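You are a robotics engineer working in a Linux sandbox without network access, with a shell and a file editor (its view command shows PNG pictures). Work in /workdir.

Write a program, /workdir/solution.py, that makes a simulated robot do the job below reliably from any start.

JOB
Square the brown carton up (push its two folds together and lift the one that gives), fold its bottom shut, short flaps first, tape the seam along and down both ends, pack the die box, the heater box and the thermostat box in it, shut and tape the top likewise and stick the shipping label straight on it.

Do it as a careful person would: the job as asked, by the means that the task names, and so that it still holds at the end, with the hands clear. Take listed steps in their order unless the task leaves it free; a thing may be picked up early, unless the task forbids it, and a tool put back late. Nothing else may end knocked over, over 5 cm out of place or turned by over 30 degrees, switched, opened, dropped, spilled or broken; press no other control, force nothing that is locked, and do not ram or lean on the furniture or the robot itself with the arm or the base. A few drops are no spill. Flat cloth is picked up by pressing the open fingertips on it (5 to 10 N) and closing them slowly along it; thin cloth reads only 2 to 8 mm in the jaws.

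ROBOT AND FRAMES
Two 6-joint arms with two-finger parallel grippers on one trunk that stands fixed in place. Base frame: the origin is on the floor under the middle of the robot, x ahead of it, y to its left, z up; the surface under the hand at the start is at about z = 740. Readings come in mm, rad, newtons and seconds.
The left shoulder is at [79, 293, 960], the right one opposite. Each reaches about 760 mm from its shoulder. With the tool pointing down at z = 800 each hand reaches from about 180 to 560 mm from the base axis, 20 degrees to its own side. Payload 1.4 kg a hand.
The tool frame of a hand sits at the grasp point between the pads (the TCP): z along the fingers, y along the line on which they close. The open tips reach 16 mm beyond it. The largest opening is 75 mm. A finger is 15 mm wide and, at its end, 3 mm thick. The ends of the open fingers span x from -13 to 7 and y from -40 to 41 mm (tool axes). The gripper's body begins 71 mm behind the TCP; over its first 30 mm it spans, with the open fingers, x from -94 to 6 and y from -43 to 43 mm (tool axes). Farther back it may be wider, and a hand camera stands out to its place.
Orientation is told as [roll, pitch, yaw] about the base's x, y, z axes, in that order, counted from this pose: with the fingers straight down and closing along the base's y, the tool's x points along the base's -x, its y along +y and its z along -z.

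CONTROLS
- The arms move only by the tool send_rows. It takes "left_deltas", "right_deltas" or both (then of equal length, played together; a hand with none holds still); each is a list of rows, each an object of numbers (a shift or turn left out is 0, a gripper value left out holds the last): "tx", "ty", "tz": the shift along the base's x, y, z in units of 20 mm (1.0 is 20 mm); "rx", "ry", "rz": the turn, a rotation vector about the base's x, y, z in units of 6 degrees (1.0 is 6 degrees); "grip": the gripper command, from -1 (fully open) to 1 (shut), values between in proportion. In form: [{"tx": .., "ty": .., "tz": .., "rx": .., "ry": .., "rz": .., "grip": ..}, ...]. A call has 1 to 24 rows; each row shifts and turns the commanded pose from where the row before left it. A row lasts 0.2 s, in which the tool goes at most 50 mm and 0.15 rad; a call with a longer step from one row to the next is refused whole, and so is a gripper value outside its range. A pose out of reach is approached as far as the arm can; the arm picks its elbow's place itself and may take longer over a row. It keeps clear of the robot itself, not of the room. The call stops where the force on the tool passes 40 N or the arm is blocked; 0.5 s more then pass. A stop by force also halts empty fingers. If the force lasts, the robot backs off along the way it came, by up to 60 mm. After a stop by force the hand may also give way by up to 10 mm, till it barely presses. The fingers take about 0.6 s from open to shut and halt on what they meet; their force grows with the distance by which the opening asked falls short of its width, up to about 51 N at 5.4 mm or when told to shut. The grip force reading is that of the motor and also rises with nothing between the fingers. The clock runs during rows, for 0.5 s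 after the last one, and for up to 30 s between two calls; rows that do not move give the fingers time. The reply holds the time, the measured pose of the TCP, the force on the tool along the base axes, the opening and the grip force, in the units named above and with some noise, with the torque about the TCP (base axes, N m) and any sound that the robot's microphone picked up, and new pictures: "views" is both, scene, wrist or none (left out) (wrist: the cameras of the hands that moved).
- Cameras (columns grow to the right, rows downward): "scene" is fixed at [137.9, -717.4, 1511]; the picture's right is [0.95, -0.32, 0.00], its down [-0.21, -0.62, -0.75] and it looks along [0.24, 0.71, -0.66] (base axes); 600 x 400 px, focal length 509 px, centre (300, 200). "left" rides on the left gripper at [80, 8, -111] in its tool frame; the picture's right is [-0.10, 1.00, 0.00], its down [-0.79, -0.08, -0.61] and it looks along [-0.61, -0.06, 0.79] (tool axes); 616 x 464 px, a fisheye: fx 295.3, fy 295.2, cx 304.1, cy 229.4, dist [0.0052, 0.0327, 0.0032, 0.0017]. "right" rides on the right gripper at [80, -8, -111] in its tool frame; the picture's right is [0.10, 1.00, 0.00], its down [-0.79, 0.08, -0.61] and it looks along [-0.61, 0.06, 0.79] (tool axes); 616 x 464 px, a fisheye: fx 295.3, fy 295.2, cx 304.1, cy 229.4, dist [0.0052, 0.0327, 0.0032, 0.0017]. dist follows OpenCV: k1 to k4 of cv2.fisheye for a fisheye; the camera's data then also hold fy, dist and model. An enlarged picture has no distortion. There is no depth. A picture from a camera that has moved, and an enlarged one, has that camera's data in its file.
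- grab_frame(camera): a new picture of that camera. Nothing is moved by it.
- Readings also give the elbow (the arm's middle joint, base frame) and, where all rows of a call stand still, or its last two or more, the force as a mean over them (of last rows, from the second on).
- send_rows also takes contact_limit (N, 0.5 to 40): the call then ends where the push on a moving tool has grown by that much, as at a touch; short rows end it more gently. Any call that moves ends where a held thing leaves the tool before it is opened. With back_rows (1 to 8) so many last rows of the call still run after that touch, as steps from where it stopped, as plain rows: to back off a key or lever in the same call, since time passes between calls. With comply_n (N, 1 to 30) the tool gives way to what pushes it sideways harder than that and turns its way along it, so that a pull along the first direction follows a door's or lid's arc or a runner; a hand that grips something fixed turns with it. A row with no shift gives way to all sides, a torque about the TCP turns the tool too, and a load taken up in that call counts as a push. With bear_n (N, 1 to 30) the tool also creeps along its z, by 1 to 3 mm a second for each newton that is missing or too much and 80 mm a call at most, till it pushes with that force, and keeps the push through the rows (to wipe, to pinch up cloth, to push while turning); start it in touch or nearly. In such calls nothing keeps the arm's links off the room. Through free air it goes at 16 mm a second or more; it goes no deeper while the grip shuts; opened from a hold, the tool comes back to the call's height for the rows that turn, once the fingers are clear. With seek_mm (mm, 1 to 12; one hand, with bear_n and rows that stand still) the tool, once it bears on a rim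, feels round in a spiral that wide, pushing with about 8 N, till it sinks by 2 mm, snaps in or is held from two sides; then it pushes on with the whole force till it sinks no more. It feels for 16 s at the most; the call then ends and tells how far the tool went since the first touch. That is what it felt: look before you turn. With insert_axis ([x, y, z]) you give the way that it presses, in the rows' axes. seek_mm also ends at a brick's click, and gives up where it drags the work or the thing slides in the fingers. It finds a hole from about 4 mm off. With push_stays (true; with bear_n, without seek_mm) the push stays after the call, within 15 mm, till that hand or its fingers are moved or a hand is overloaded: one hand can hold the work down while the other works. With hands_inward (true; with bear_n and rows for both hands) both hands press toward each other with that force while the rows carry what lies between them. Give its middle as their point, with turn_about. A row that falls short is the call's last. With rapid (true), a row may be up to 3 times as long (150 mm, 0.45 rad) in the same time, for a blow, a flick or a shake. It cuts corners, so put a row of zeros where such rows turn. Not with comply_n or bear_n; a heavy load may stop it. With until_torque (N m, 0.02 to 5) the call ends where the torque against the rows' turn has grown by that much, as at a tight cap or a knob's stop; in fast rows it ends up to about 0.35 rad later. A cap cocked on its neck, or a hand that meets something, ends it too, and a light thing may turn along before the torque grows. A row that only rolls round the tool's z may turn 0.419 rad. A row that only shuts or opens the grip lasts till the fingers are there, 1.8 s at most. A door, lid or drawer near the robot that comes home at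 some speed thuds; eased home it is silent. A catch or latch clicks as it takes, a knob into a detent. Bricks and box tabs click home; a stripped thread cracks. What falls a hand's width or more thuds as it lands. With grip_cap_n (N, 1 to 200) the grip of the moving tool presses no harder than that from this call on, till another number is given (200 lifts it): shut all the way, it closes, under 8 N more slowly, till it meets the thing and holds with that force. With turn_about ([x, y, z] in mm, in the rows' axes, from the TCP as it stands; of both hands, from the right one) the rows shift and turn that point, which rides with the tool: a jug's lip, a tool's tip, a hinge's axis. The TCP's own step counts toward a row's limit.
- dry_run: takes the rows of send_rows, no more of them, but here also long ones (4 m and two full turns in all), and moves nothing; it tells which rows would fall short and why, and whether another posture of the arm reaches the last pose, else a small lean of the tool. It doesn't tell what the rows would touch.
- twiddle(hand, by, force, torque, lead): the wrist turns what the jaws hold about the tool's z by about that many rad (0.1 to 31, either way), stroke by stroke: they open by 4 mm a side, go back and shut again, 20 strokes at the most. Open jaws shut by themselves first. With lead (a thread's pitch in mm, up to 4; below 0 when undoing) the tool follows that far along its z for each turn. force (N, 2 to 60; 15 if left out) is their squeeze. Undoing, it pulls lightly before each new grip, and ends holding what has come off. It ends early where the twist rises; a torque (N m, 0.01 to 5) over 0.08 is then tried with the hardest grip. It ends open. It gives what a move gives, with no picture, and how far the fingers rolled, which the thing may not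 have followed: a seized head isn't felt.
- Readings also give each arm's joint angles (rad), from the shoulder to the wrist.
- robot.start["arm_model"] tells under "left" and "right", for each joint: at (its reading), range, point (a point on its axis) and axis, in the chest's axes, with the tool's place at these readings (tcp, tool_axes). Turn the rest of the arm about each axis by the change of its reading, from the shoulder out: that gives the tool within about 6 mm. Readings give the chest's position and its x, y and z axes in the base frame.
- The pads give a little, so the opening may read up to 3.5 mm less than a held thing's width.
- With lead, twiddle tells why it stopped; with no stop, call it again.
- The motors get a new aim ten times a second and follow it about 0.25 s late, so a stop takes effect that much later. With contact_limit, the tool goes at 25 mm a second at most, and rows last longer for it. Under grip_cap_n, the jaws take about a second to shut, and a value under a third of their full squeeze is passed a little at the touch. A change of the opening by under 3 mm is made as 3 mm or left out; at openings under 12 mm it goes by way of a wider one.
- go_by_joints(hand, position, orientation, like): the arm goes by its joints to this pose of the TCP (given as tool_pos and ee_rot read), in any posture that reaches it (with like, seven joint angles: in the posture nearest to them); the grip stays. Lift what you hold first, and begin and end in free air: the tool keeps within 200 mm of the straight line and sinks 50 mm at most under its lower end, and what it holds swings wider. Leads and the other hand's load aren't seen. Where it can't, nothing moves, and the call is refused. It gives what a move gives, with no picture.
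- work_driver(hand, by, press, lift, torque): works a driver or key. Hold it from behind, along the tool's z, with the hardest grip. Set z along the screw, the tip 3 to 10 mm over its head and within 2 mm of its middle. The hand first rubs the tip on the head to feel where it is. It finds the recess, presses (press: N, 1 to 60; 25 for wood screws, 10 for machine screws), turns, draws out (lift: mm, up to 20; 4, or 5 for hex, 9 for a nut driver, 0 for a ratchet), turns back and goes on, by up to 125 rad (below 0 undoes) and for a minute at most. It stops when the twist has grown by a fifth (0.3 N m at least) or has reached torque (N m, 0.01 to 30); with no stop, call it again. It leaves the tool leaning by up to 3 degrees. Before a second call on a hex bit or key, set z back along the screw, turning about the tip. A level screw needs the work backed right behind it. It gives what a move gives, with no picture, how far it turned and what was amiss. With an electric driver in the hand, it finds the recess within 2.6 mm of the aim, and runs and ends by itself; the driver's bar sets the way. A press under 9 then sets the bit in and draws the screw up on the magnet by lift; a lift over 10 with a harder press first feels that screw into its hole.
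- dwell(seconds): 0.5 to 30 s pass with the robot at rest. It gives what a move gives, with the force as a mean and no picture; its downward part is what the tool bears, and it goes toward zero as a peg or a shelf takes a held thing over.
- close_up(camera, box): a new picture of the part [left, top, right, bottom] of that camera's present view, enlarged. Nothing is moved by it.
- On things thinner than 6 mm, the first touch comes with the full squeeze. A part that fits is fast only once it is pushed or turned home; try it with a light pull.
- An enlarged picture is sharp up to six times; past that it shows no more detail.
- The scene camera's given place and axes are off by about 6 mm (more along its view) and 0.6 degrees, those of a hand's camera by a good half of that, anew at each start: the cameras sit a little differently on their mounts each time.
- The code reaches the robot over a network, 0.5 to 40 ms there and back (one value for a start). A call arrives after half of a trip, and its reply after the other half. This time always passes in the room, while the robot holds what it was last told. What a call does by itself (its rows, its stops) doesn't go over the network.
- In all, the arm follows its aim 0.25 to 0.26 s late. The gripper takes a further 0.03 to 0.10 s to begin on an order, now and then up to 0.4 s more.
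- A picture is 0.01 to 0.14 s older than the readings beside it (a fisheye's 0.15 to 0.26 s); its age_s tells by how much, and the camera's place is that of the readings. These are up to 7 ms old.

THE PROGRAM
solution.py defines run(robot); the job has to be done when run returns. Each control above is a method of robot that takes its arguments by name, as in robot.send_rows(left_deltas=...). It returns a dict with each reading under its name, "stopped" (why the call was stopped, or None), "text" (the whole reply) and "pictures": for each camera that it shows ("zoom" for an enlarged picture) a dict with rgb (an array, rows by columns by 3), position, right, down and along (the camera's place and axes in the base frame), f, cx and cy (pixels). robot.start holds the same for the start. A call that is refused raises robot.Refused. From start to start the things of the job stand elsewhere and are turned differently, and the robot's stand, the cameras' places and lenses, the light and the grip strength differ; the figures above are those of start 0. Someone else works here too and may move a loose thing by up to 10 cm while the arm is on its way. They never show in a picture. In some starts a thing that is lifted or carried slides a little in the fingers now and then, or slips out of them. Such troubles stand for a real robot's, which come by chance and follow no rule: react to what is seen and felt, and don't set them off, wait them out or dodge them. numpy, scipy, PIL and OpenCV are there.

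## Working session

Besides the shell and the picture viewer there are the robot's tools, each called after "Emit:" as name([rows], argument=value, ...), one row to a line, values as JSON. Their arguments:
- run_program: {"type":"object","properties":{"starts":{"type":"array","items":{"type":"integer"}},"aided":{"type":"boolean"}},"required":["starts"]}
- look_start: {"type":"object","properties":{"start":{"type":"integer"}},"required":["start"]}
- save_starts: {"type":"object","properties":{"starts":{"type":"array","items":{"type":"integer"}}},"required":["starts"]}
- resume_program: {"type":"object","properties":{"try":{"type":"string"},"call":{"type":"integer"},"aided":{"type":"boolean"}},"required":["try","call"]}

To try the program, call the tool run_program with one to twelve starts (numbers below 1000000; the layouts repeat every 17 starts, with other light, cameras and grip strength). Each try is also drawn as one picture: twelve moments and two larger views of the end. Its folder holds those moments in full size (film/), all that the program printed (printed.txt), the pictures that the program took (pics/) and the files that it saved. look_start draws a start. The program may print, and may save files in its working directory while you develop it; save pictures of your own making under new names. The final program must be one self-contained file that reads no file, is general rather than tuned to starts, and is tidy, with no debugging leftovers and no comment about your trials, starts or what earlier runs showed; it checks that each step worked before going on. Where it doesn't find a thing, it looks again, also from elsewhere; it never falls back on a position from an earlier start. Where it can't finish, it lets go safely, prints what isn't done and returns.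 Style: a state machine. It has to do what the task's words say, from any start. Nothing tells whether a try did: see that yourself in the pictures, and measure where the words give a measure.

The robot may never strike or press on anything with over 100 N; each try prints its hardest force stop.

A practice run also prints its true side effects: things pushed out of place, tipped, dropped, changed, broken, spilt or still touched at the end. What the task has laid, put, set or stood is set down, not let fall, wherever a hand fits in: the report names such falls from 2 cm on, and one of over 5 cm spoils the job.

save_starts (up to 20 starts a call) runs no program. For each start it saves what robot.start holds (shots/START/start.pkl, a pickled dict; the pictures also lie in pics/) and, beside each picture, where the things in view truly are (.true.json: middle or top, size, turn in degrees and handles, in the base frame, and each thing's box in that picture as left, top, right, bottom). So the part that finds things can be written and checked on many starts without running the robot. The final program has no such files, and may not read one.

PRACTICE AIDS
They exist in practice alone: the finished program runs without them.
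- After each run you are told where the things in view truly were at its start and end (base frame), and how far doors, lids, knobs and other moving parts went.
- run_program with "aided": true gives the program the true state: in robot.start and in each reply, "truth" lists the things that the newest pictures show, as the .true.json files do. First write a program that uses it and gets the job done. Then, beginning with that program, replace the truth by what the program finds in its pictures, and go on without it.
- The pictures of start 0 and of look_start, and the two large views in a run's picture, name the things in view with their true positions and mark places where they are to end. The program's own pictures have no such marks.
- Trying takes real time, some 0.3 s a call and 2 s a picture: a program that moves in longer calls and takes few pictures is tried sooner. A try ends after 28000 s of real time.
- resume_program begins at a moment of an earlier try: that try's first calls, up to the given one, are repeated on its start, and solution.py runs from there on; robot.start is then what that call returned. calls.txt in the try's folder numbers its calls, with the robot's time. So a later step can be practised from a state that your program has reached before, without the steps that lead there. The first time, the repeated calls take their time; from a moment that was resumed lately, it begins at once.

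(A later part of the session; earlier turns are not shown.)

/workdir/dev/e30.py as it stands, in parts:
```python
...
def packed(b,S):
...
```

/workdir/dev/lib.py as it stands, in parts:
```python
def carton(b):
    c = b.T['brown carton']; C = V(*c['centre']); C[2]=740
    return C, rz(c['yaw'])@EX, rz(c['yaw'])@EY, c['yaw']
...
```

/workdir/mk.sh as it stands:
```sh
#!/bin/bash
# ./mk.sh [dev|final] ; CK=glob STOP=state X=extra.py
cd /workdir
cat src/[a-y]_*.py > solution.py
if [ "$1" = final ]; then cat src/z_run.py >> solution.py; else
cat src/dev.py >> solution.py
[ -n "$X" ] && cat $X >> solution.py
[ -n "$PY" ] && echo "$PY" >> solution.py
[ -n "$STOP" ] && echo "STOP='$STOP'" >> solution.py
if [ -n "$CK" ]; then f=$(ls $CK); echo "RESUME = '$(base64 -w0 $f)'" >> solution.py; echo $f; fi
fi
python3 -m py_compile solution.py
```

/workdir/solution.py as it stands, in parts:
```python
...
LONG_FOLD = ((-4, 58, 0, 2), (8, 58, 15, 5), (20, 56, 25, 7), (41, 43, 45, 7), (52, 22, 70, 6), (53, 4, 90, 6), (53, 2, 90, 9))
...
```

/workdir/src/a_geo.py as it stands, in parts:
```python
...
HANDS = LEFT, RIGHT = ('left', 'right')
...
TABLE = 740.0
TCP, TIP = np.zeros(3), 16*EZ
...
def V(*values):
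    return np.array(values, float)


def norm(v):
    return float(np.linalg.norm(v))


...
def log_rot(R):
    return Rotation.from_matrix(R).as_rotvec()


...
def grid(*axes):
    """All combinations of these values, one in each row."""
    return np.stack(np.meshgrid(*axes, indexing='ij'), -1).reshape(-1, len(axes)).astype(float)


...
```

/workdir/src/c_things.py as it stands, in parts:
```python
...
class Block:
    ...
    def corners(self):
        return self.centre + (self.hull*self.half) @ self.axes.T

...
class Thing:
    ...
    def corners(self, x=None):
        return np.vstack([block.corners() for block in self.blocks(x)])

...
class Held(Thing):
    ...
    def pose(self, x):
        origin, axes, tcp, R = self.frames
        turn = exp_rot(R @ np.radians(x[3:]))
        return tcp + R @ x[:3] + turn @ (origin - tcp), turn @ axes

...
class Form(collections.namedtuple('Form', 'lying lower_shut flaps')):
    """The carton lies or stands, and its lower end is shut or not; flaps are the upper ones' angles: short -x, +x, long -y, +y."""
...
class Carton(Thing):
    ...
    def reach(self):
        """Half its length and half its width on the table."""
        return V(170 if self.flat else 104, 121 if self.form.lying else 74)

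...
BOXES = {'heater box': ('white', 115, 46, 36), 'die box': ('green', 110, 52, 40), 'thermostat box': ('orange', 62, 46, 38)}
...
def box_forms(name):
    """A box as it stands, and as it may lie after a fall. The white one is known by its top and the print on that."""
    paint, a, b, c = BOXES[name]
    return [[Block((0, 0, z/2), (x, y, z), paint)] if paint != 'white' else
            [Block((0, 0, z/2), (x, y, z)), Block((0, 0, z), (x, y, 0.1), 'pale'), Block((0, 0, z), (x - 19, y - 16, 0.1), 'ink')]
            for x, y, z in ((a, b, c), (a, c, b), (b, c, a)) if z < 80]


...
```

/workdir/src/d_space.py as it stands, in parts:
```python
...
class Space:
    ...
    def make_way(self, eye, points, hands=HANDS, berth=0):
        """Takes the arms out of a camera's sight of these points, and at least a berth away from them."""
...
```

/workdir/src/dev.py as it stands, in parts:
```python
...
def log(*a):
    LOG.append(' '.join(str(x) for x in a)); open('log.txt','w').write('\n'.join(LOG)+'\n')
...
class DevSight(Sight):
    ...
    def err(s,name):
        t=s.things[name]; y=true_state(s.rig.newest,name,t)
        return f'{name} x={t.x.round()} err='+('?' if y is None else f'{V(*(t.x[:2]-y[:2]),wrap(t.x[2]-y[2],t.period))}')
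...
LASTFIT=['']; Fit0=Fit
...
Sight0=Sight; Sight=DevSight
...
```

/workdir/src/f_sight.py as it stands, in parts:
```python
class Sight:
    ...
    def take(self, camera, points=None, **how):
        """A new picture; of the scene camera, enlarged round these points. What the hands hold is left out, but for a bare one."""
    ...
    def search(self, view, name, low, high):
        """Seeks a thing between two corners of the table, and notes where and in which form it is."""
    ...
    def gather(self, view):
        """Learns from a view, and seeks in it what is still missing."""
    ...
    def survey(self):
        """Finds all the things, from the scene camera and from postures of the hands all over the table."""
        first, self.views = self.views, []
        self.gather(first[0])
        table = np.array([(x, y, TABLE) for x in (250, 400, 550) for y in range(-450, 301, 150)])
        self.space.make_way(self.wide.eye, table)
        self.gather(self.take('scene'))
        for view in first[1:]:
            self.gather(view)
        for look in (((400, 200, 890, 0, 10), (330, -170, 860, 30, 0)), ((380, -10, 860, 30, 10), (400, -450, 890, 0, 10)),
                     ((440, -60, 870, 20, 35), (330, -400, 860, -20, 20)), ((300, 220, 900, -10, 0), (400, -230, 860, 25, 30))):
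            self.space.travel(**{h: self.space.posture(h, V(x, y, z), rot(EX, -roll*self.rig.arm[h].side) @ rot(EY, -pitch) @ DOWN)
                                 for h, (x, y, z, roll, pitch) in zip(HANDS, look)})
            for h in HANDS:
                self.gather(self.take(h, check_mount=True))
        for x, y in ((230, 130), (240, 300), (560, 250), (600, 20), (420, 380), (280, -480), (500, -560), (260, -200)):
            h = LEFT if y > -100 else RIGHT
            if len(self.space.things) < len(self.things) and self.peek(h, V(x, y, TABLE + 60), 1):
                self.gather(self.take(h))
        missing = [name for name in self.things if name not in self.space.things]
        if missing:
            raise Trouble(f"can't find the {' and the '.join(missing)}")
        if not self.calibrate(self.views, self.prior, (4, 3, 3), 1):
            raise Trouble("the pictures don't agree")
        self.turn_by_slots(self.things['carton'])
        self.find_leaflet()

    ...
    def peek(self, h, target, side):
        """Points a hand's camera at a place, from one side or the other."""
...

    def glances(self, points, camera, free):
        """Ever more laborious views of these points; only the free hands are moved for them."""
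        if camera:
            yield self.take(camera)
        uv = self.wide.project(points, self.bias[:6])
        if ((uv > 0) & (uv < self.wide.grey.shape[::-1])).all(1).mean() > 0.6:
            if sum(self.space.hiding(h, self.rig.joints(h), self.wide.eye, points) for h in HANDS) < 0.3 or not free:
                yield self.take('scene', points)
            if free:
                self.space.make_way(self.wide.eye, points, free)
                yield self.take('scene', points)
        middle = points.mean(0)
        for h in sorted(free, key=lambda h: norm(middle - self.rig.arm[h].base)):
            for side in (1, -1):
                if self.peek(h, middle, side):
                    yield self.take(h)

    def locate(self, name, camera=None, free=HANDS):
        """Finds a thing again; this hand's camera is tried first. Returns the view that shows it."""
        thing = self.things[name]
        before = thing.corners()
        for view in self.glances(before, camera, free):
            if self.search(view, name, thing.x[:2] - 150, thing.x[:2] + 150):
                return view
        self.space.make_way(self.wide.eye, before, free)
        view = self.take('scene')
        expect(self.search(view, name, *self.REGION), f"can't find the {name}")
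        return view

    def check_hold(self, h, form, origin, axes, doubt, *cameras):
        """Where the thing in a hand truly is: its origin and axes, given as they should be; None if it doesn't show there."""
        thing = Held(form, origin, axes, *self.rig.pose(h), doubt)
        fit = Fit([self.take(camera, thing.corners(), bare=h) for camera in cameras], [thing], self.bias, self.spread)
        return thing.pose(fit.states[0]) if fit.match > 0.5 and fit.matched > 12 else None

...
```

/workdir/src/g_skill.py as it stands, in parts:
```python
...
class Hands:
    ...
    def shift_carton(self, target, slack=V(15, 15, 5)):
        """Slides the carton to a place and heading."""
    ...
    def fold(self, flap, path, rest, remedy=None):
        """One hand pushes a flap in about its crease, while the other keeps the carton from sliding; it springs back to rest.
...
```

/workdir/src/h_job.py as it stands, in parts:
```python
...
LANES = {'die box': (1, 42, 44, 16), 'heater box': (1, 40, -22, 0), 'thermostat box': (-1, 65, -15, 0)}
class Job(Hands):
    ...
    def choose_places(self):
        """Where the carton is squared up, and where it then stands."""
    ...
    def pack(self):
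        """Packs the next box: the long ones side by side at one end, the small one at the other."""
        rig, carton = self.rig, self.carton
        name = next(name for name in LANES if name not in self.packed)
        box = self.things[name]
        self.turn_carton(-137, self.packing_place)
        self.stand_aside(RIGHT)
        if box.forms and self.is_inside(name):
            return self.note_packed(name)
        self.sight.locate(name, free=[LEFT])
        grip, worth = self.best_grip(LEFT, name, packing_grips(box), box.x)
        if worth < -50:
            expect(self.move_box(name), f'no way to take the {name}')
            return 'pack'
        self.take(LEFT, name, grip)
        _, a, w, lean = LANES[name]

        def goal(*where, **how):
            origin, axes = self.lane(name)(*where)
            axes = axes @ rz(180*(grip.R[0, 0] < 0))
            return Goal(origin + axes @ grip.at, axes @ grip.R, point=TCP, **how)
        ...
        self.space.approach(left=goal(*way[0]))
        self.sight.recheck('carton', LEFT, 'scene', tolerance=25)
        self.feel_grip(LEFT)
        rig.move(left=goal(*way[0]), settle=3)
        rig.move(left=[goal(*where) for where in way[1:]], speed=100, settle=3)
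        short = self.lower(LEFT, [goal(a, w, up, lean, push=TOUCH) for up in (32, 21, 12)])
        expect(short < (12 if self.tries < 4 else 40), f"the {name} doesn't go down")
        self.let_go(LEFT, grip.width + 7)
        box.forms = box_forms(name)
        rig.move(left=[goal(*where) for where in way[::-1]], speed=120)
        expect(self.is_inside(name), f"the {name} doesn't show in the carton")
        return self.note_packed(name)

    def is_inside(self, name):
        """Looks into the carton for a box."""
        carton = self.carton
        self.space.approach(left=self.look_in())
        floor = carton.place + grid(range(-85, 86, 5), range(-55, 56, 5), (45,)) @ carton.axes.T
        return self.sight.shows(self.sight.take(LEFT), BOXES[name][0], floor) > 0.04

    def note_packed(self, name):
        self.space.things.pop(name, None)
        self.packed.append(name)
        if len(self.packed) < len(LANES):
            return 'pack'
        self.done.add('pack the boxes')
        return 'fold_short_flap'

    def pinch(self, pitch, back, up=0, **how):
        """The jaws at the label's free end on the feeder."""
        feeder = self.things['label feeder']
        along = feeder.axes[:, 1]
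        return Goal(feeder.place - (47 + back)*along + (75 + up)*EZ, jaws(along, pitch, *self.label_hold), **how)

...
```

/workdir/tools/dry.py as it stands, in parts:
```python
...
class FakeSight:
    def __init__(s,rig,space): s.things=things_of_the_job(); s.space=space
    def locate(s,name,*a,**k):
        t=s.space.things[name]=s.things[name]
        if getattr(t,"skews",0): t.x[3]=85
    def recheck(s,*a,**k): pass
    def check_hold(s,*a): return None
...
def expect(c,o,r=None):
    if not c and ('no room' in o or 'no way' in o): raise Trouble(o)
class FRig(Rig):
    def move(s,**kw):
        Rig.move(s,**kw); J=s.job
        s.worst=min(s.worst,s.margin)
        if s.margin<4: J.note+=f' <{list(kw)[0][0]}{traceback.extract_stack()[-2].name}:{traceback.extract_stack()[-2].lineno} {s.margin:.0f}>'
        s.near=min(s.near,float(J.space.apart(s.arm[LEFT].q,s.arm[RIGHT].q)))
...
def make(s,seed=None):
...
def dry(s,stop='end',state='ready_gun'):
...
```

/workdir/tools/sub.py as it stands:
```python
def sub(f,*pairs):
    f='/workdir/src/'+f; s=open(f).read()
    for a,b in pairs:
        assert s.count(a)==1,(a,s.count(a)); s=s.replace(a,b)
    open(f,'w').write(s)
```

View /tmp/m.png

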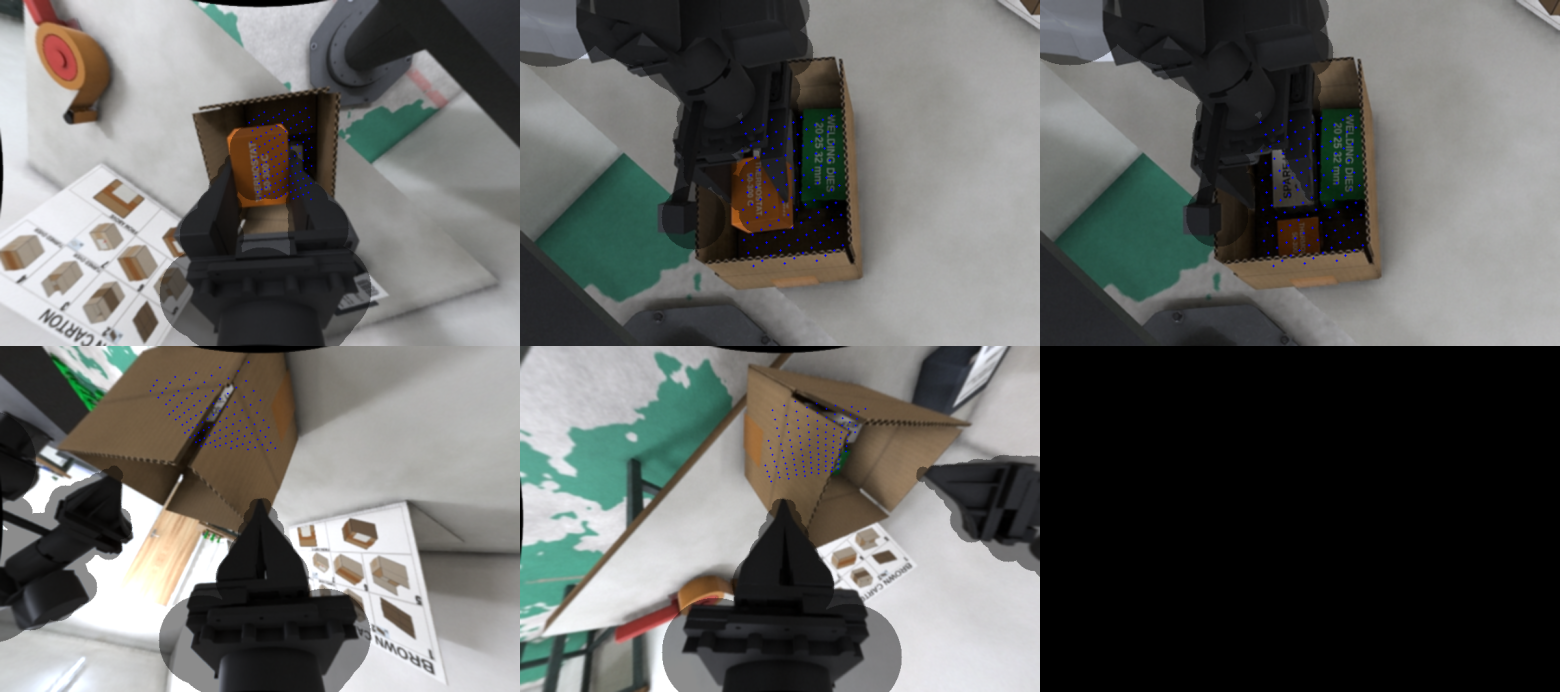

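```bash
cd /workdir && python3 - <<'EOF'
exec(open('tools/sub.py').read())
s=open('src/h_job.py').read()
a=s.index("        box.forms = box_forms(name)\n        rig.move(left=[goal(*where) for where in way[::-1]]"); b=s.index("        if len(self.packed) < len(LANES):")
s=s[:a]+'''        self.packed.append(name)
        rig.move(left=[goal(*where) for where in way[::-1]], speed=120)
        return 'pack'

'''+s[s.index("    def pinch(self"):]
open('src/h_job.py','w').write(s)
sub('h_job.py',
("""        name = next(name for name in LANES if name not in self.packed)
        box = self.things[name]
""","""        name = next((name for name in LANES if name not in self.packed), None)
        if name is None:
            self.done.add('pack the boxes')
            return 'fold_short_flap'
        box = self.things[name]
"""),
("""        if box.forms and self.is_inside(name):
            return self.note_packed(name)
        self.sight.locate(name, free=[LEFT])
""","""        if not self.sight.seek(name, [LEFT]) or (np.abs((box.place - carton.place) @ carton.axes)[:2] < carton.reach()).all():
            expect(box.forms and self.tries > 2, f"can't find the {name}")
            print(f'The {name} slipped out on its way and lies nowhere on the table: it is taken to be in the carton.')
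            self.packed.append(name)
            del self.space.things[name]
            return 'pack'
"""))
sub('f_sight.py',
("""        table = np.array([(x, y, TABLE) for x in (250, 400, 550) for y in range(-450, 301, 150)])
        self.space.make_way(self.wide.eye, table)
        self.gather(self.take('scene'))
""","""        views = self.look_round(HANDS)
        self.gather(next(views))
"""),
("""        for x, y in ((230, 130), (240, 300), (560, 250), (600, 20), (420, 380), (280, -480), (500, -560), (260, -200)):
            h = LEFT if y > -100 else RIGHT
            if len(self.space.things) < len(self.things) and self.peek(h, V(x, y, TABLE + 60), 1):
                self.gather(self.take(h))
""","""        while set(self.things) - set(self.space.things) and (view := next(views, None)):
            self.gather(view)
"""),
("""    def glances(self, points, camera, free):
        \"\"\"Ever more laborious views of these points; only the free hands are moved for them.\"\"\"
        if camera:
            yield self.take(camera)
""","""    def look_round(self, free):
        \"\"\"Views of the whole table: the scene camera's, then those of the free hands from here and there.\"\"\"
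        self.space.make_way(self.wide.eye, grid((250, 400, 550), range(-450, 301, 150), (TABLE,)), free)
        yield self.take('scene')
        for x, y in ((230, 130), (240, 300), (400, 150), (560, 250), (600, 20), (420, 380), (280, -480), (500, -560), (260, -200)):
            h = LEFT if y > -100 else RIGHT
            if h in free and self.peek(h, V(x, y, TABLE + 60), 1):
                yield self.take(h)

    def glances(self, points, free):
        \"\"\"Ever more laborious views of these points; only the free hands are moved for them.\"\"\"
"""))
s=open('src/f_sight.py').read()
a=s.index("    def locate(self"); b=s.index("    def check_hold(")
s=s[:a]+'''    def seek(self, name, free=HANDS):
        """Seeks a thing where it was last, then all over the table. Returns the view that shows it, or None."""
        thing = self.things[name]
        for views, region in ((self.glances(thing.corners(), free), (thing.x[:2] - 150, thing.x[:2] + 150)),
                              (self.look_round(free), self.REGION)):
            for view in views:
                if self.search(view, name, *region):
                    return view
        return None

    def locate(self, name):
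        view = self.seek(name)
        expect(view, f"can't find the {name}")
        return view

'''+s[b:]
open('src/f_sight.py','w').write(s)
sub('dev.py',("""    def locate(s,name,*a,**k):
        d=Sight0.locate(s,name,*a,**k); log('   LOCATE',s.err(name)); return d
""","""    def seek(s,name,*a,**k):
        d=Sight0.seek(s,name,*a,**k); log('   LOCATE' if d else '   NOTFOUND',s.err(name)); return d
    def measure(s,view,thing):
        r=Sight0.measure(s,view,thing); t=s.rig.newest.get('shipping label'); log('   MEASURE',thing.x,r,LASTFIT[0],t and (t['centre'],t['yaw'],t['tilt'])); return r
"""))
EOF
grep -n "locate(" src/[gh]*.py | grep ,
sed -i "s/    def recheck(s,\*a,\*\*k): pass/    def recheck(s,*a,**k): pass\n    def seek(s,name,*a): s.locate(name); return 1/" tools/dry.py
python3 tools/dry.py 12 2 | cut -c1-900; PY="MAXT=4" ./mk.sh
```

```text
src/h_job.py:416:        view, out = self.sight.locate('carton'), toward(carton.x[2] + 180*self.taped)
12: ready_un m32; make_rom m99; squareup m23; squareup m99; stand_up m24; fold_sap m19; fold_sap m23; creaseps m29; fold_lap m30; fold_lap m32; tape_end m28 a47; check_pe m90; tape_end m24 a47; check_pe m90; tip_over m21; stand_up m29; packck di(c2) m21; packck di(c0) m12; packck he(c0) m12; packck th(c0) m14; packck m99; fold_sap m22; fold_sap m39; creaseps m45; fold_lap m33; fold_lap m29; tape_end m29 a47; check_pe m90; tape_end m18 a47; check_pe m90; peel_lel m17; lay_lael m19; check_el m90; returnun m37; returnun m99; withdraw m52; t=867
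2: ready_un m33; make_rom m99; squareup m23; squareup m99; stand_up m24; fold_sap m19; fold_sap m23; creaseps m29; fold_lap m30; fold_lap m32; tape_end m28 a47; check_pe m90; tape_end m24 a47; check_pe m90; tip_over m21; stand_up m29; packck di(c3) m6; packck di(c0) m12; packck he(c0) m12; packck th(c0) m14; packck m99; fold_sap m22; fold_sap m39; creaseps m45; fold_lap m33; fold_lap m29; tape_end m28 a47; check_pe m90; tape_end m18 a47; check_pe m90; peel_lel m17; lay_lael m38; check_el m90; returnun m36; returnun m99; withdraw m28; t=872
```

Emit:
run_program(starts=[0,2,10,12], aided=true)

```text
start 0: the program ran to its end; ended at 1243 s after 755 calls; force stops 0; side effects: none; picture: runs/080_start0/film.png
truly, at the start (base frame, mm): brown carton middle [304.0, -127.0, 742.0], turned -30.0 degrees; die box middle [359.0, 264.0, 760.0], turned -163.0 degrees; brown carton inside top [281.0, -166.0, 813.0], turned -30.0 degrees; heater box middle [245.0, 66.0, 758.0], turned -157.0 degrees; thermostat box middle [384.0, 99.0, 759.0], turned -127.0 degrees; shipping label middle [517.0, 127.0, 815.0], turned -104.0 degrees; brown carton back wall middle [425.0, -198.0, 751.0], turned to 178.0 degrees (shut 90.0, open 0.0); brown carton back bottom flap middle [381.0, -272.0, 751.0], turned to 0.0 degrees (shut 90.0, open 0.0); brown carton front bottom flap middle [260.0, -202.0, 742.0], turned to 0.0 degrees (shut 90.0, open 0.0); brown carton left wall middle [278.0, -112.0, 748.0], turned to 2.0 degrees (shut 90.0, open 0.0); brown carton left bottom flap middle [236.0, -183.0, 748.0], turned to 0.0 degrees (shut 90.0, open 0.0); brown carton back top flap middle [468.0, -124.0, 751.0], turned to 0.0 degrees (shut 90.0, open 0.0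); brown carton front top flap middle [348.0, -53.0, 742.0], turned to 0.0 degrees (shut 90.0, open 0.0); brown carton left top flap middle [320.0, -41.0, 748.0], turned to 0.0 degrees (shut 90.0, open 0.0); label feeder middle [542.0, 121.0, 777.0], turned -104.0 degrees; red tape gun middle [414.0, -441.0, 769.0], turned 30.0 degrees
truly, at the end (base frame, mm): brown carton middle [465.0, -124.0, 792.0], turned -89.0 degrees; shipping label middle [364.0, -125.0, 845.0], turned 180.0 degrees; red tape gun middle [413.0, -447.0, 769.0], turned 31.0 degrees; leaflet middle [699.0, -225.0, 873.0], turned -90.0 degrees; brown carton right top flap middle [393.0, -192.0, 839.0], turned to 89.9 degrees (shut 90.0, open 0.0); brown carton right wall middle [394.0, -227.0, 792.0], turned to 89.2 degrees (shut 90.0, open 0.0)
truly, parts that move: brown carton back wall turns from 90 (shut) to 0 (open) degrees: 178 at the start, 45 to 178 on the way, 90.8 at the end; brown carton back bottom flap turns from 90 (shut) to 0 (open) degrees: 0 at the start, -0.7 to 90.4 on the way, 90 at the end; brown carton front bottom flap turns from 90 (shut) to 0 (open) degrees: 0 at the start, -1.6 to 90.4 on the way, 90 at the end; brown carton left wall turns from 90 (shut) to 0 (open) degrees: 2 at the start, 2 to 135 on the way, 89.2 at the end; brown carton left bottom flap turns from 90 (shut) to 0 (open) degrees: 0 at the start, 0 to 140.7 on the way, 89.7 at the end; brown carton back top flap turns from 90 (shut) to 0 (open) degrees: 0 at the start, -1.1 to 90.3 on the way, 90.2 at the end; brown carton front top flap turns from 90 (shut) to 0 (open) degrees: 0 at the start, -0.7 to 90.3 on the way, 90.2 at the end; brown carton left top flap turns from 90 (shut) to 0 (open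) degrees: 0 at the start, 0 to 138.5 on the way, 89.9 at the end
The job is done.
calls 755 t 1243

start 2: the program ran to its end; ended at 980 s after 609 calls; force stops 0; side effects: sc carton right is still touched; sc carton left is still touched; picture: runs/080_start2/film.png
truly, at the start (base frame, mm): brown carton middle [430.0, -14.0, 742.0], turned -98.0 degrees; die box middle [592.0, 103.0, 760.0], turned -47.0 degrees; brown carton inside top [386.0, -8.0, 813.0], turned -98.0 degrees; heater box middle [343.0, 170.0, 758.0], turned -16.0 degrees; thermostat box middle [296.0, 374.0, 759.0], turned -28.0 degrees; shipping label middle [463.0, 330.0, 815.0], turned -116.0 degrees; red tape gun middle [392.0, -423.0, 769.0], turned 6.0 degrees; label feeder middle [486.0, 319.0, 777.0], turned -116.0 degrees; brown carton left bottom flap middle [353.0, 26.0, 748.0], turned to 0.0 degrees (shut 90.0, open 0.0); brown carton left wall middle [434.0, 16.0, 748.0], turned to 2.0 degrees (shut 90.0, open 0.0); brown carton front bottom flap middle [345.0, -3.0, 742.0], turned to 0.0 degrees (shut 90.0, open 0.0); brown carton right bottom flap middle [326.0, -172.0, 744.0], turned to -0.0 degrees (shut 90.0, open 0.0); brown carton right wall middle [408.0, -183.0, 744.0], turned to 2.0 degrees (shut 90.0, open 0.0); brown carton back bottom flap middle [327.0, -142.0, 751.0], turned to 0.0 degrees (shut 90.0, open 0.0); brown carton left top flap middle [516.0, 5.0, 748.0], turned to 0.0 degrees (shut 90.0, open 0.0); brown carton back wall middle [412.0, -153.0, 751.0], turned to 178.0 degrees (shut 90.0, open 0.0)
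truly, at the end (base frame, mm): brown carton middle [354.0, -183.0, 792.0], turned 135.0 degrees; shipping label middle [463.0, 330.0, 815.0], turned -116.0 degrees; brown carton left wall middle [477.0, -203.0, 792.0], turned to 89.2 degrees (shut 90.0, open 0.0); brown carton right wall middle [332.0, -59.0, 792.0], turned to 89.2 degrees (shut 90.0, open 0.0); brown carton right top flap middle [358.0, -84.0, 839.0], turned to 90.0 degrees (shut 90.0, open 0.0); brown carton left top flap middle [451.0, -178.0, 839.0], turned to 90.0 degrees (shut 90.0, open 0.0); brown carton front top flap middle [379.0, -158.0, 843.0], turned to 90.3 degrees (shut 90.0, open 0.0); brown carton back top flap middle [429.0, -105.0, 843.0], turned to 90.1 degrees (shut 90.0, open 0.0); brown carton front bottom flap middle [379.0, -158.0, 742.0], turned to 90.0 degrees (shut 90.0, open 0.0); brown carton back wall middle [454.0, -80.0, 792.0], turned to 90.8 degrees (shut 90.0, open 0.0); leaflet middle [718.0, -209.0, 873.0], turned -97.0 degrees; red tape gun middle [439.0, -501.0, 769.0], turned 46.0 degrees; label feeder middle [486.0, 319.0, 777.0], turned -116.0 degrees
truly, parts that move: brown carton left bottom flap turns from 90 (shut) to 0 (open) degrees: 0 at the start, 0 to 140.1 on the way, 89.7 at the end; brown carton left wall turns from 90 (shut) to 0 (open) degrees: 2 at the start, 2 to 135 on the way, 89.2 at the end; brown carton front bottom flap turns from 90 (shut) to 0 (open) degrees: 0 at the start, 0 to 90.4 on the way, 90 at the end; brown carton right bottom flap turns from 90 (shut) to 0 (open) degrees: -0 at the start, -0 to 139.6 on the way, 89.7 at the end; brown carton right wall turns from 90 (shut) to 0 (open) degrees: 2 at the start, 2 to 135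 on the way, 89.2 at the end; brown carton back bottom flap turns from 90 (shut) to 0 (open) degrees: 0 at the start, -0.1 to 90.4 on the way, 90 at the end; brown carton left top flap turns from 90 (shut) to 0 (open) degrees: 0 at the start, 0 to 138.4 on the way, 90 at the end; brown carton back wall turns from 90 (shut) to 0 (open) degrees: 178 at the start, 45 to 178 on the way, 90.8 at the end
stand up: the carton isn't between the fingers
fold long flap: the left and right hand was stopped: stopped in row 7 (left hand): the arm was blocked (hand on something outside); the commanded pose is now the measured one
tape end: the left and right hand was stopped: stopped in row 8 (left hand): the arm was blocked; the commanded pose is now the measured one
tape end: the left and right hand was stopped: stopped in row 8 (left hand): the arm was blocked (hand on something outside); the commanded pose is now the measured one
Not done: tape the top, stick the label on straight, put the tape gun back
calls 609 t 980

start 10: the program ran to its end; ended at 1237 s after 747 calls; force stops 0; side effects: none; picture: runs/080_start10/film.png
truly, at the start (base frame, mm): brown carton middle [368.0, -74.0, 742.0], turned -63.0 degrees; die box middle [282.0, 146.0, 760.0], turned -143.0 degrees; brown carton inside top [328.0, -94.0, 813.0], turned -63.0 degrees; heater box middle [409.0, 325.0, 758.0], turned 6.0 degrees; thermostat box middle [402.0, 158.0, 759.0], turned -73.0 degrees; shipping label middle [513.0, 164.0, 815.0], turned -62.0 degrees; brown carton left bottom flap middle [281.0, -85.0, 748.0], turned to 0.0 degrees (shut 90.0, open 0.0); brown carton front bottom flap middle [291.0, -114.0, 742.0], turned to 0.0 degrees (shut 90.0, open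 0.0); brown carton left wall middle [354.0, -47.0, 748.0], turned to 2.0 degrees (shut 90.0, open 0.0); brown carton back bottom flap middle [356.0, -238.0, 751.0], turned to 0.0 degrees (shut 90.0, open 0.0); brown carton back wall middle [432.0, -198.0, 751.0], turned to 178.0 degrees (shut 90.0, open 0.0); brown carton left top flap middle [427.0, -9.0, 748.0], turned to 0.0 degrees (shut 90.0, open 0.0); brown carton front top flap middle [444.0, -34.0, 742.0], turned to 0.0 degrees (shut 90.0, open 0.0); brown carton back top flap middle [509.0, -158.0, 751.0], turned to 0.0 degrees (shut 90.0, open 0.0); label feeder middle [536.0, 176.0, 777.0], turned -62.0 degrees; red tape gun middle [476.0, -448.0, 769.0], turned 2.0 degrees
truly, at the end (base frame, mm): brown carton middle [456.0, -92.0, 792.0], turned -66.0 degrees; shipping label middle [367.0, -137.0, 845.0], turned -157.0 degrees; label feeder middle [536.0, 176.0, 777.0], turned -61.0 degrees; brown carton left top flap middle [364.0, -61.0, 839.0], turned to 89.9 degrees (shut 90.0, open 0.0); brown carton left wall middle [349.0, -29.0, 792.0], turned to 89.1 degrees (shut 90.0, open 0.0); brown carton front top flap middle [423.0, -106.0, 843.0], turned to 90.2 degrees (shut 90.0, open 0.0)
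truly, parts that move: brown carton left bottom flap turns from 90 (shut) to 0 (open) degrees: 0 at the start, 0 to 141.6 on the way, 89.7 at the end; brown carton front bottom flap turns from 90 (shut) to 0 (open) degrees: 0 at the start, -0.4 to 90.4 on the way, 90 at the end; brown carton left wall turns from 90 (shut) to 0 (open) degrees: 2 at the start, 2 to 135 on the way, 89.1 at the end; brown carton back bottom flap turns from 90 (shut) to 0 (open) degrees: 0 at the start, -0.8 to 90.3 on the way, 90 at the end; brown carton back wall turns from 90 (shut) to 0 (open) degrees: 178 at the start, 45 to 178 on the way, 90.9 at the end; brown carton left top flap turns from 90 (shut) to 0 (open) degrees: 0 at the start, 0 to 138.5 on the way, 89.9 at the end; brown carton front top flap turns from 90 (shut) to 0 (open) degrees: 0 at the start, -0.8 to 90.4 on the way, 90.2 at the end; brown carton back top flap turns from 90 (shut) to 0 (open) degrees: 0 at the start, -1.2 to 90.4 on the way, 90 at the end
fold long flap: the left and right hand was stopped: stopped in row 7 (left hand): the arm was blocked (hand on something outside); the commanded pose is now the measured one
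tape end: the left and right hand was stopped: stopped in row 8 (left hand): the arm was blocked (hand on something outside); the commanded pose is now the measured one
The job is done.
calls 747 t 1237

start 12: the program ran to its end; ended at 549 s after 295 calls; force stops 0; side effects: sc carton back bottom is still touched; picture: runs/080_start12/film.png
truly, at the start (base frame, mm): brown carton middle [390.0, -30.0, 742.0], turned -90.0 degrees; die box middle [497.0, 123.0, 760.0], turned -1.0 degrees; brown carton inside top [345.0, -30.0, 813.0], turned -90.0 degrees; heater box middle [336.0, 335.0, 758.0], turned 151.0 degrees; thermostat box middle [305.0, 233.0, 759.0], turned 179.0 degrees; shipping label middle [510.0, 245.0, 815.0], turned -90.0 degrees; brown carton left bottom flap middle [308.0, 0.0, 748.0], turned to 0.0 degrees (shut 90.0, open 0.0); brown carton front bottom flap middle [304.0, -30.0, 742.0], turned to 0.0 degrees (shut 90.0, open 0.0); brown carton left wall middle [390.0, 0.0, 748.0], turned to 2.0 degrees (shut 90.0, open 0.0); brown carton back bottom flap middle [304.0, -170.0, 751.0], turned to 0.0 degrees (shut 90.0, open 0.0); label feeder middle [536.0, 245.0, 777.0], turned -90.0 degrees; brown carton right bottom flap middle [308.0, -200.0, 744.0], turned to -0.0 degrees (shut 90.0, open 0.0); brown carton back wall middle [390.0, -170.0, 751.0], turned to 178.0 degrees (shut 90.0, open 0.0); brown carton left top flap middle [472.0, 0.0, 748.0], turned to 0.0 degrees (shut 90.0, open 0.0); brown carton front top flap middle [476.0, -30.0, 742.0], turned to 0.0 degrees (shut 90.0, open 0.0); brown carton right wall middle [390.0, -200.0, 744.0], turned to 2.0 degrees (shut 90.0, open 0.0)
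truly, at the end (base frame, mm): brown carton middle [376.0, -157.0, 861.0], turned -38.0 degrees; die box middle [496.0, 127.0, 760.0], turned -5.0 degrees; brown carton inside top [421.0, -100.0, 906.0], turned -38.0 degrees; heater box middle [336.0, 335.0, 758.0], turned 151.0 degrees; thermostat box middle [305.0, 233.0, 759.0], turned 179.0 degrees; shipping label middle [510.0, 245.0, 815.0], turned -90.0 degrees; brown carton left bottom flap middle [370.0, -61.0, 908.0], turned to 90.1 degrees (shut 90.0, open 0.0); brown carton back bottom flap middle [447.0, -74.0, 911.0], turned to 90.4 degrees (shut 90.0, open 0.0); brown carton front bottom flap middle [388.0, -141.0, 942.0], turned to 32.6 degrees (shut 90.0, open 0.0); brown carton right bottom flap middle [475.0, -142.0, 908.0], turned to 90.0 degrees (shut 90.0, open 0.0); brown carton left wall middle [342.0, -39.0, 861.0], turned to 88.1 degrees (shut 90.0, open 0.0); brown carton back wall middle [469.0, -46.0, 861.0], turned to 91.9 degrees (shut 90.0, open 0.0); brown carton right wall middle [503.0, -165.0, 861.0], turned to 88.1 degrees (shut 90.0, open 0.0); brown carton front top flap middle [376.0, -157.0, 775.0], turned to 0.1 degrees (shut 90.0, open 0.0); brown carton left top flap middle [343.0, -39.0, 779.0], turned to 1.1 degrees (shut 90.0, open 0.0); brown carton back top flap middle [465.0, -51.0, 775.0], turned to 9.4 degrees (shut 90.0, open 0.0)
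truly, parts that move: brown carton left bottom flap turns from 90 (shut) to 0 (open) degrees: 0 at the start, 0 to 141.1 on the way, 90.1 at the end; brown carton front bottom flap turns from 90 (shut) to 0 (open) degrees: 0 at the start, 0 to 90.4 on the way, 32.6 at the end; brown carton left wall turns from 90 (shut) to 0 (open) degrees: 2 at the start, 2 to 135 on the way, 88.1 at the end; brown carton back bottom flap turns from 90 (shut) to 0 (open) degrees: 0 at the start, 0 to 93.1 on the way, 90.4 at the end; brown carton right bottom flap turns from 90 (shut) to 0 (open) degrees: -0 at the start, -0 to 139.2 on the way, 90 at the end; brown carton back wall turns from 90 (shut) to 0 (open) degrees: 178 at the start, 45 to 178 on the way, 91.9 at the end; brown carton left top flap turns from 90 (shut) to 0 (open) degrees: 0 at the start, 0 to 1.2 on the way, 1.1 at the end; brown carton front top flap turns from 90 (shut) to 0 (open) degrees: 0 at the start, -6.5 to 2.4 on the way, 0.1 at the end
fold long flap: the left and right hand was stopped: stopped in row 17 (left hand): the arm was blocked (hand on something outside); the commanded pose is now the measured one
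fold long flap: the flap doesn't go down
fold long flap: the flap doesn't go down
fold long flap: the flap doesn't go down
Not done: fold the bottom shut, tape the bottom, pack the boxes, shut the top, tape the top, stick the label on straight, put the tape gun back
calls 295 t 549
```

```bash
cd /workdir && for s in 2 10 12; do echo "--- $s"; grep -n -B6 "TROUBLE" runs/080_start$s/log.txt | grep -v "pic#" | cut -c1-210 | sed 's/fold_long_flap:[0-9]*//; s/the commanded pose.*//'; done; grep -h "HOLD label\|MEASURE" runs/080_start*/log.txt
```

```text
--- 2
99-[85] t154 clamp:1267<roll_carton:1356<stand_up:1819 | r [ 365 -172 775] e[6.1 1 2.1] r1 F[-2 -0 0] g0
100-[86] t155 clamp:1267<roll_carton:1356<stand_up:1819 | r [ 357 -174 771] e[-1.9 -1 -1.6] r0 F[1 0 0] g0
101-[86] t155 clamp:1267<roll_carton:1356<stand_up:1819 | l [347 74 773] e[ 0.7 -0.5 0.1] r0 F[1 1 1] g0 | r [ 357 -174 771] e[-1.9 -1 -1.6] r0 F[1 0 0] g0
102-[87] t157 clamp:1275<roll_carton:1356<stand_up:1819 | l [350 55 774] e[2.2 0.6 0.7] r1 F[-0 4 -1] g0 | r [ 356 -154 772] e[-1.9 -0.7 -0.8] r0 F[-0 -4 0] g0
103-[88] t160 clamp:1280<roll_carton:1356<stand_up:1819 | l [340 -26 912] e[-3.6 -2.1 -3.1] r1 F[ 1 4 -2] g0 | r [ 356 -229 918] e[1.7 3 2.9] r1 F[ 1 -1 -2] g0
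104-[89] t162 clamp:1280<roll_carton:1356<stand_up:1819 | l [358 -46 912] e[ 4.5 -23 19.6] r6 F[0 1 1] g0 | r [ 356 -215 899] e[-8.3 16 6.6] r5 F[-1 -1 2] g0
105:TROUBLE the carton isn't between the fingers ['stand_up:1819', 'roll_carton:1356', 'clamp:1281', 'check:1264', 'expect:29']
--
630-[509] t826 clamp:1267<shift_carton:1333<turn_carton:134 | l [411 -2 810] e[-0.7 -2 0.4] r0 F[-1 1 2] g0 | r [ 399 -247 810] e[ 0.8 -0 0.2] r0 F[0 1 0] g0
631-[509] t826 clamp:1267<shift_carton:1333<turn_carton:134 | l [411 -2 810] e[-0.7 -2 0.4] r0 F[-1 1 2] g0 | r [ 399 -247 810] e[ 0.8 -0 0.2] r0 F[0 1 0] g0
632-[510] t828 clamp:1275<shift_carton:1333<turn_carton:134 | l [408 -20 812] e[-2.2 -0.2 1.7] r1 F[ 2 3 -1] g0 | r [ 397 -227 809] e[-1.9 -0 -1.4] r1 F[ 1 -5 -1] g0
633-[511] t830 clamp:1280<shift_carton:1333<turn_carton:134 | l [384 -24 815] e[10.1 0.3 1.1] r2 F[ 3 5 -3] g0 | r [ 430 -225 815] e[-1.7 -1.4 0.8] r1 F[-1 -5 -2] g0
634-[512] TEXT ['stopped in row 7 (left hand): the arm was blocked (hand on something outside); 
635-[512] t832 clamp:1280<shift_carton:1333<turn_carton:134 | l [328 -53 815] e[0 0 0] r0 F[-1 1 1] g0 | r [ 482 -204 817] e[0 0 0] r0 F[ 1 -0 0] g0
636:TROUBLE the left and right hand was stopped: stopped in row 7 (left hand): the arm was blocked (hand on something outside); 
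--
746-   RECHECK carton x=[ 407. -129.  -44.   91.    0.    0.    0.    0.] err=[2.1 1.7 0.3] m0.85 s0.32 n290
747-[597] t961 clamp:1267<shift_carton:1333<tape_end:1869 | l [318 -43 811] e[ 0.1 -1.3 1 ] r0 F[ 0 -1 1] g0 | r [ 495 -218 810] e[ 0.8 -1.5 -0.1] r1 F[ 2 -1 2] g0
748-[598] TEXT ['stopped in row 8 (left hand): the arm was blocked; 
749-[598] t964 clamp:1275<shift_carton:1333<tape_end:1869 | l [329 -54 810] e[0 0 0] r0 F[1 0 1] g0 | r [ 481 -207 803] e[0 0 0] r0 F[ 0 -0 0] g0
750:TROUBLE the left and right hand was stopped: stopped in row 8 (left hand): the arm was blocked; 
--
760-   RECHECK carton x=[ 406. -130.  -45.   91.    0.    0.    0.    0.] err=[ 1.6  1.2 -0.3] m0.90 s0.29 n297
761-[608] t977 clamp:1267<shift_carton:1333<tape_end:1869 | l [318 -43 809] e[-0.4 -0.2 -0.6] r0 F[-1 1 1] g0
762-[608] t977 clamp:1267<shift_carton:1333<tape_end:1869 | l [318 -43 809] e[-0.4 -0.2 -0.6] r0 F[-1 1 1] g0 | r [ 496 -217 811] e[2.5 0.8 0.6] r1 F[0 0 1] g0
763-[609] TEXT ['stopped in row 8 (left hand): the arm was blocked (hand on something outside); 
764-[609] t980 clamp:1275<shift_carton:1333<tape_end:1869 | l [328 -55 808] e[0 0 0] r0 F[-1 1 1] g0 | r [ 480 -208 803] e[0 0 0] r0 F[ 2 -1 -0] g0
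765:TROUBLE the left and right hand was stopped: stopped in row 8 (left hand): the arm was blocked (hand on something outside); 
--- 10
620-   RECHECK carton x=[ 391. -123.  -92.   92.   -0.   -0.   -0.   -0.] err=[-1.9 -2.8  0.1] m0.92 s0.69 n293
621-[501] t853 clamp:1267<shift_carton:1333<turn_carton:134 | l [394 0 812] e[-1 0 2.4] r1 F[0 1 1] g0 | r [ 388 -246 811] e[1.5 2 1.4] r0 F[1 0 2] g0
622-[502] t855 clamp:1275<shift_carton:1333<turn_carton:134 | l [396 -22 814] e[ 1.9 -2.4 3.7] r1 F[ 3 4 -0] g0 | r [ 387 -227 810] e[-0.2 0.6 0.3] r1 F[ 1 -4 -3] g0
623-[503] t857 clamp:1280<shift_carton:1333<turn_carton:134 | l [369 -26 816] e[10.5 -1.2 2.4] r2 F[ 2 5 -2] g0 | r [ 417 -225 816] e[-1.8 -0.9 2.1] r0 F[-2 -6 -0] g0
624-[504] TEXT ['stopped in row 7 (left hand): the arm was blocked (hand on something outside); 
625-[504] t859 clamp:1280<shift_carton:1333<turn_carton:134 | l [313 -55 815] e[0 0 0] r0 F[ 0 -0 1] g0 | r [ 466 -204 816] e[0 0 0] r0 F[ 1 -1 -0] g0
626:TROUBLE the left and right hand was stopped: stopped in row 7 (left hand): the arm was blocked (hand on something outside); 
--
752-   RECHECK carton x=[ 395. -130. -139.   91.    0.    0.    0.    0.] err=[-0.7 -3.2  0.2] m0.99 s0.27 n314
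753-[604] t1011 clamp:1267<shift_carton:1333<tape_end:1869 | r [ 458 -201 810] e[ 2.7 -0.2 -0.4] r0 F[-1 -0 0] g0
754-[605] t1012 clamp:1267<shift_carton:1333<tape_end:1869 | l [332 -58 809] e[ 1.1 1.2 -0.8] r1 F[-1 2 0] g0
755-[605] t1012 clamp:1267<shift_carton:1333<tape_end:1869 | l [332 -58 809] e[ 1.1 1.2 -0.8] r1 F[-1 2 0] g0 | r [ 457 -201 809] e[ 2.5 -0.4 -0.8] r0 F[-1 -1 2] g0
756-[606] TEXT ['stopped in row 8 (left hand): the arm was blocked (hand on something outside); 
757-[606] t1015 clamp:1275<shift_carton:1333<tape_end:1869 | l [344 -73 810] e[0 0 0] r0 F[-1 1 1] g0 | r [ 441 -192 803] e[0 0 0] r0 F[1 0 0] g0
758:TROUBLE the left and right hand was stopped: stopped in row 8 (left hand): the arm was blocked (hand on something outside); 
--- 12
212-[179] t320 fold:1391< | r [ 349 -184 897] e[3.2 0.8 1.2] r1 F[-2 -1 -1] g0
213-[180] t321 fold:1391< | r [ 347 -185 896] e[ 1.2 -0 0.3] r0 F[ 0 1 -0] g0
214-[180] t321 fold:1391< | l [480 -55 971] e[1.2 0.1 2.5] r1 F[-1 1 2] g0 | r [ 347 -185 896] e[ 1.2 -0 0.3] r0 F[ 0 1 -0] g0
215-[181] t324 fold:1394< | l [436 -92 955] e[ 2.3 7.4 -0.5] r1 F[6 3 4] g0 | r [ 355 -172 898] e[-1.6 2.1 1.7] r1 F[-7 -4 1] g0
216-[182] TEXT ['stopped in row 17 (left hand): the arm was blocked (hand on something outside); 
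217-[182] t328 fold:1396< | l [ 433 -113 924] e[0 0 0] r0 F[0 0 2] g0 | r [ 356 -174 897] e[0 0 0] r0 F[ 0 -1 0] g0
218:TROUBLE the left and right hand was stopped: stopped in row 17 (left hand): the arm was blocked (hand on something outside); 
--
227-   RECHECK carton x=[ 411. -120.  -45.   89.   -0.    0.    0.    0.] err=[ 0.2 -3.2 -0.6] m0.86 s0.14 n196
228-[191] t337 fold:1391< | r [ 348 -185 895] e[ 1.6 1.2 -0.7] r0 F[ 0 -0 2] g0
229-[192] t338 fold:1391< | l [479 -55 971] e[ 1.4 -1.4 1.8] r0 F[ 1 -0 1] g0
230-[192] t338 fold:1391< | l [479 -55 971] e[ 1.4 -1.4 1.8] r0 F[ 1 -0 1] g0 | r [ 348 -185 895] e[ 1.6 1.2 -0.8] r0 F[-0 -1 1] g0
231-[193] t340 fold:1394< | l [ 392 -108 931] e[-40.7 -9.8 -23.9] r9 F[ 2 -2 2] g0 | r [ 372 -167 906] e[14 8.2 10.4] r4 F[-2 -2 -1] g0
232-[194] t344 fold:1396< | l [ 402 -110 910] e[-22.3 -3.2 -3.6] r5 F[-3 3 17] g0 | r [ 369 -170 904] e[11.4 4.7 7.8] r3 F[-1 -1 0] g0
233:TROUBLE the flap doesn't go down ['', 'fold:1397', 'expect:29']
--
289-   RECHECK carton x=[ 409. -121.  -45.   87.   -0.   -0.   -0.    0.] err=[ 0.8 -1.7 -0.8] m0.85 s0.15 n219
290-[243] t440 fold:1391< | r [ 348 -186 895] e[ 2.6 1 -0.7] r1 F[ 1 -0 1] g0
291-[243] t440 fold:1391< | l [479 -58 971] e[ 0.3 -0.2 1.6] r0 F[ 0 -0 1] g0 | r [ 348 -186 895] e[ 2.6 1 -0.7] r1 F[ 1 -0 1] g0
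292-[244] t443 fold:1394< | l [ 406 -105 933] e[-27.5 -2.9 -22.2] r6 F[2 0 2] g0 | r [ 367 -169 903] e[10.5 6.7 7.4] r2 F[-2 -1 -0] g0
293-[245] t447 fold:1396< | l [ 401 -104 892] e[-23.8 6.5 -22.4] r6 F[-3 0 11] g0 | r [ 368 -170 903] e[11 5.9 6.9] r2 F[-2 -1 -1] g0
294:TROUBLE the flap doesn't go down ['', 'fold:1397', 'expect:29']
--
349-   RECHECK carton x=[ 408. -120.  -45.   87.   -0.   -0.   -0.    0.] err=[ 0.8 -1.  -1. ] m0.85 s0.16 n224
350-[293] t542 fold:1391< | r [ 344 -184 895] e[ 0.4 1.7 -1.5] r0 F[ 1 -1 -1] g0
351-[293] t542 fold:1391< | l [478 -57 970] e[ 0.6 -0.5 1 ] r1 F[-0 -1 2] g0 | r [ 344 -184 895] e[ 0.4 1.7 -1.5] r0 F[ 1 -1 -1] g0
352-[294] t545 fold:1394< | l [ 406 -103 932] e[-26.5 -3.3 -23.3] r6 F[ 6 -1 2] g0 | r [ 364 -169 902] e[8.6 6.1 6.4] r2 F[-2 -2 -0] g0
353-[295] t549 fold:1396< | l [ 406 -106 901] e[-17.7 2.9 -13.5] r5 F[-3 2 13] g0 | r [ 362 -171 901] e[6.9 4.1 5 ] r1 F[-1 0 -0] g0
354:TROUBLE the flap doesn't go down ['', 'fold:1397', 'expect:29']
   HOLD label [-5.1  0.3  0.7][-0.3 -0.6  0.5] m1.00 s0.94 n81 None
   MEASURE [ 364.5 -123.6  -89.7] [ 362.8 -124.7  -90.1] m1.00 s1.00 n51 ([364.0, -125.0, 845.0], 180.0, 0)
   HOLD label [0.9 2.8 4.3][-2.4  0.2  1. ] m1.00 s0.95 n71 None
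   MEASURE [ 364.8 -135.3  -66.2] [ 365.7 -140.   -66.9] m1.00 s1.00 n50 ([367.0, -137.0, 845.0], -157.0, 0)
```

```bash
cd /workdir && ls runs/080_start10 | head -8; sed -n '640,646p' runs/080_start10/calls.txt | cut -c1-200; grep -h "blocked" runs/07*/log.txt | cut -c1-160 | head; cat > tools/t_wind.py <<'EOF'
exec(open('/workdir/tools/dry.py').read().rsplit("if __name__",1)[0])
J=make(10); rig=J.rig; rig.worst=rig.near=99; J.choose_places()
for n in BOXES: J.space.things.pop(n,None)
J.things['tape gun'].x=J.things['tape gun'].x+V(0,-60,0)
mv=FRig.move; out=[]
def move(s,**kw):
    mv(s,**kw); o=''
    for h in HANDS:
        a=s.arm[h]
        if np.abs(a.effort).max()>1e-3:
            p,R=a.pose(a.q); p2,R2=a.pose(a.q+a.effort); o+=f' {h[0]} tip{(p+R@TIP).round()} wind {norm(p2-p):.0f}mm {np.degrees(norm(log_rot(R2@R.T))):.0f}deg q{np.degrees(a.effort).round()}'
    if o: print(traceback.extract_stack()[-3].name,o)
FRig.move=move
c=J.carton; c.form=Form(False,True,Form.SHUT); c.x[:4]=(*J.bench,-90,90)
J.shift_carton(V(*J.bench,-45)); J.shift_carton(V(*J.bench,-135))
c.form=Form(False,False,(85,85,0,0)); c.x[:4]=(410,-120,-45,90); print('fold'); J.fold(3,LONG_FOLD,48)
EOF
python3 tools/t_wind.py
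```

```text
calls.txt
ck_0000_survey.pkl
ck_0014_ready_gun.pkl
ck_0031_make_room.pkl
ck_0031_square_up.pkl
ck_0083_square_up.pkl
ck_0084_stand_up.pkl
ck_0097_fold_short_flap.pkl
640 1067.3 s send_rows
641 1068.3 s send_rows
642 1070.0 s send_rows
643 1071.2 s send_rows
644 1072.2 s send_rows
645 1073.1 s send_rows
646 1074.7 s send_rows
[596] TEXT ['stopped in row 8 (left hand): the arm was blocked (hand on something outside); the commanded pose is now the measured one']
TROUBLE the left and right hand was stopped: stopped in row 8 (left hand): the arm was blocked (hand on something outside); the commanded pose is now the measur
[465] TEXT ['the left forearm leant on something, up to 23 N', 'stopped in row 3 (left hand): the arm was blocked (forearm on something outside); the commanded 
TROUBLE the left hand was stopped: stopped in row 3 (left hand): the arm was blocked (forearm on something outside); the commanded pose is now the measured one 
clamp  l tip[385. -21. 810.] wind 33mm 7deg q[ 1. -0. -1. -4. -4.  1.] r tip[ 385. -229.  810.] wind 25mm 6deg q[ 1.  0.  0.  0. -6.  1.]
clamp  l tip[353. -26. 814.] wind 42mm 8deg q[ 1. -1. -1. -6. -2.  1.] r tip[ 417. -224.  814.] wind 32mm 8deg q[ 2.  0.  1.  3. -5.  1.]
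clamp  l tip[311. -51. 814.] wind 52mm 10deg q[-0. -1. -2. -8.  1.  1.] r tip[ 459. -199.  814.] wind 40mm 9deg q[ 2.  0.  1.  6. -4.  1.]
clamp  l tip[311. -51. 810.] wind 52mm 10deg q[-0. -1. -2. -8.  1.  1.] r tip[ 459. -199.  810.] wind 40mm 9deg q[ 2.  0.  1.  6. -4.  1.]
clamp  l tip[311. -51. 810.] wind 51mm 10deg q[-0. -1. -2. -7.  1.  1.] r tip[ 459. -199.  810.] wind 39mm 9deg q[ 2.  0.  1.  6. -4.  1.]
clamp  l tip[369. -22. 814.] wind 38mm 8deg q[ 1. -0. -1. -5. -3.  1.] r tip[ 401. -228.  814.] wind 27mm 7deg q[ 1.  0.  0.  2. -6.  1.]
clamp  l tip[459. -51. 814.] wind 37mm 7deg q[ 2.  0.  0.  2. -5.  1.] r tip[ 311. -199.  814.] wind 43mm 9deg q[ 0. -1. -1. -7. -3.  1.]
clamp  l tip[459. -51. 810.] wind 37mm 7deg q[ 2.  0.  0.  2. -5.  1.] r tip[ 311. -199.  810.] wind 43mm 9deg q[ 0. -1. -1. -7. -3.  1.]
fold
fold  l tip[432. -98. 955.] wind 46mm 9deg q[ 2.  2.  1.  4. -4.  1.] r tip[ 356. -174.  896.] wind 21mm 5deg q[ 0. -0. -1. -4. -1.  1.]
fold  l tip[ 423. -107.  914.] wind 67mm 12deg q[ 0.  3.  2.  6.  2. -1.]
```

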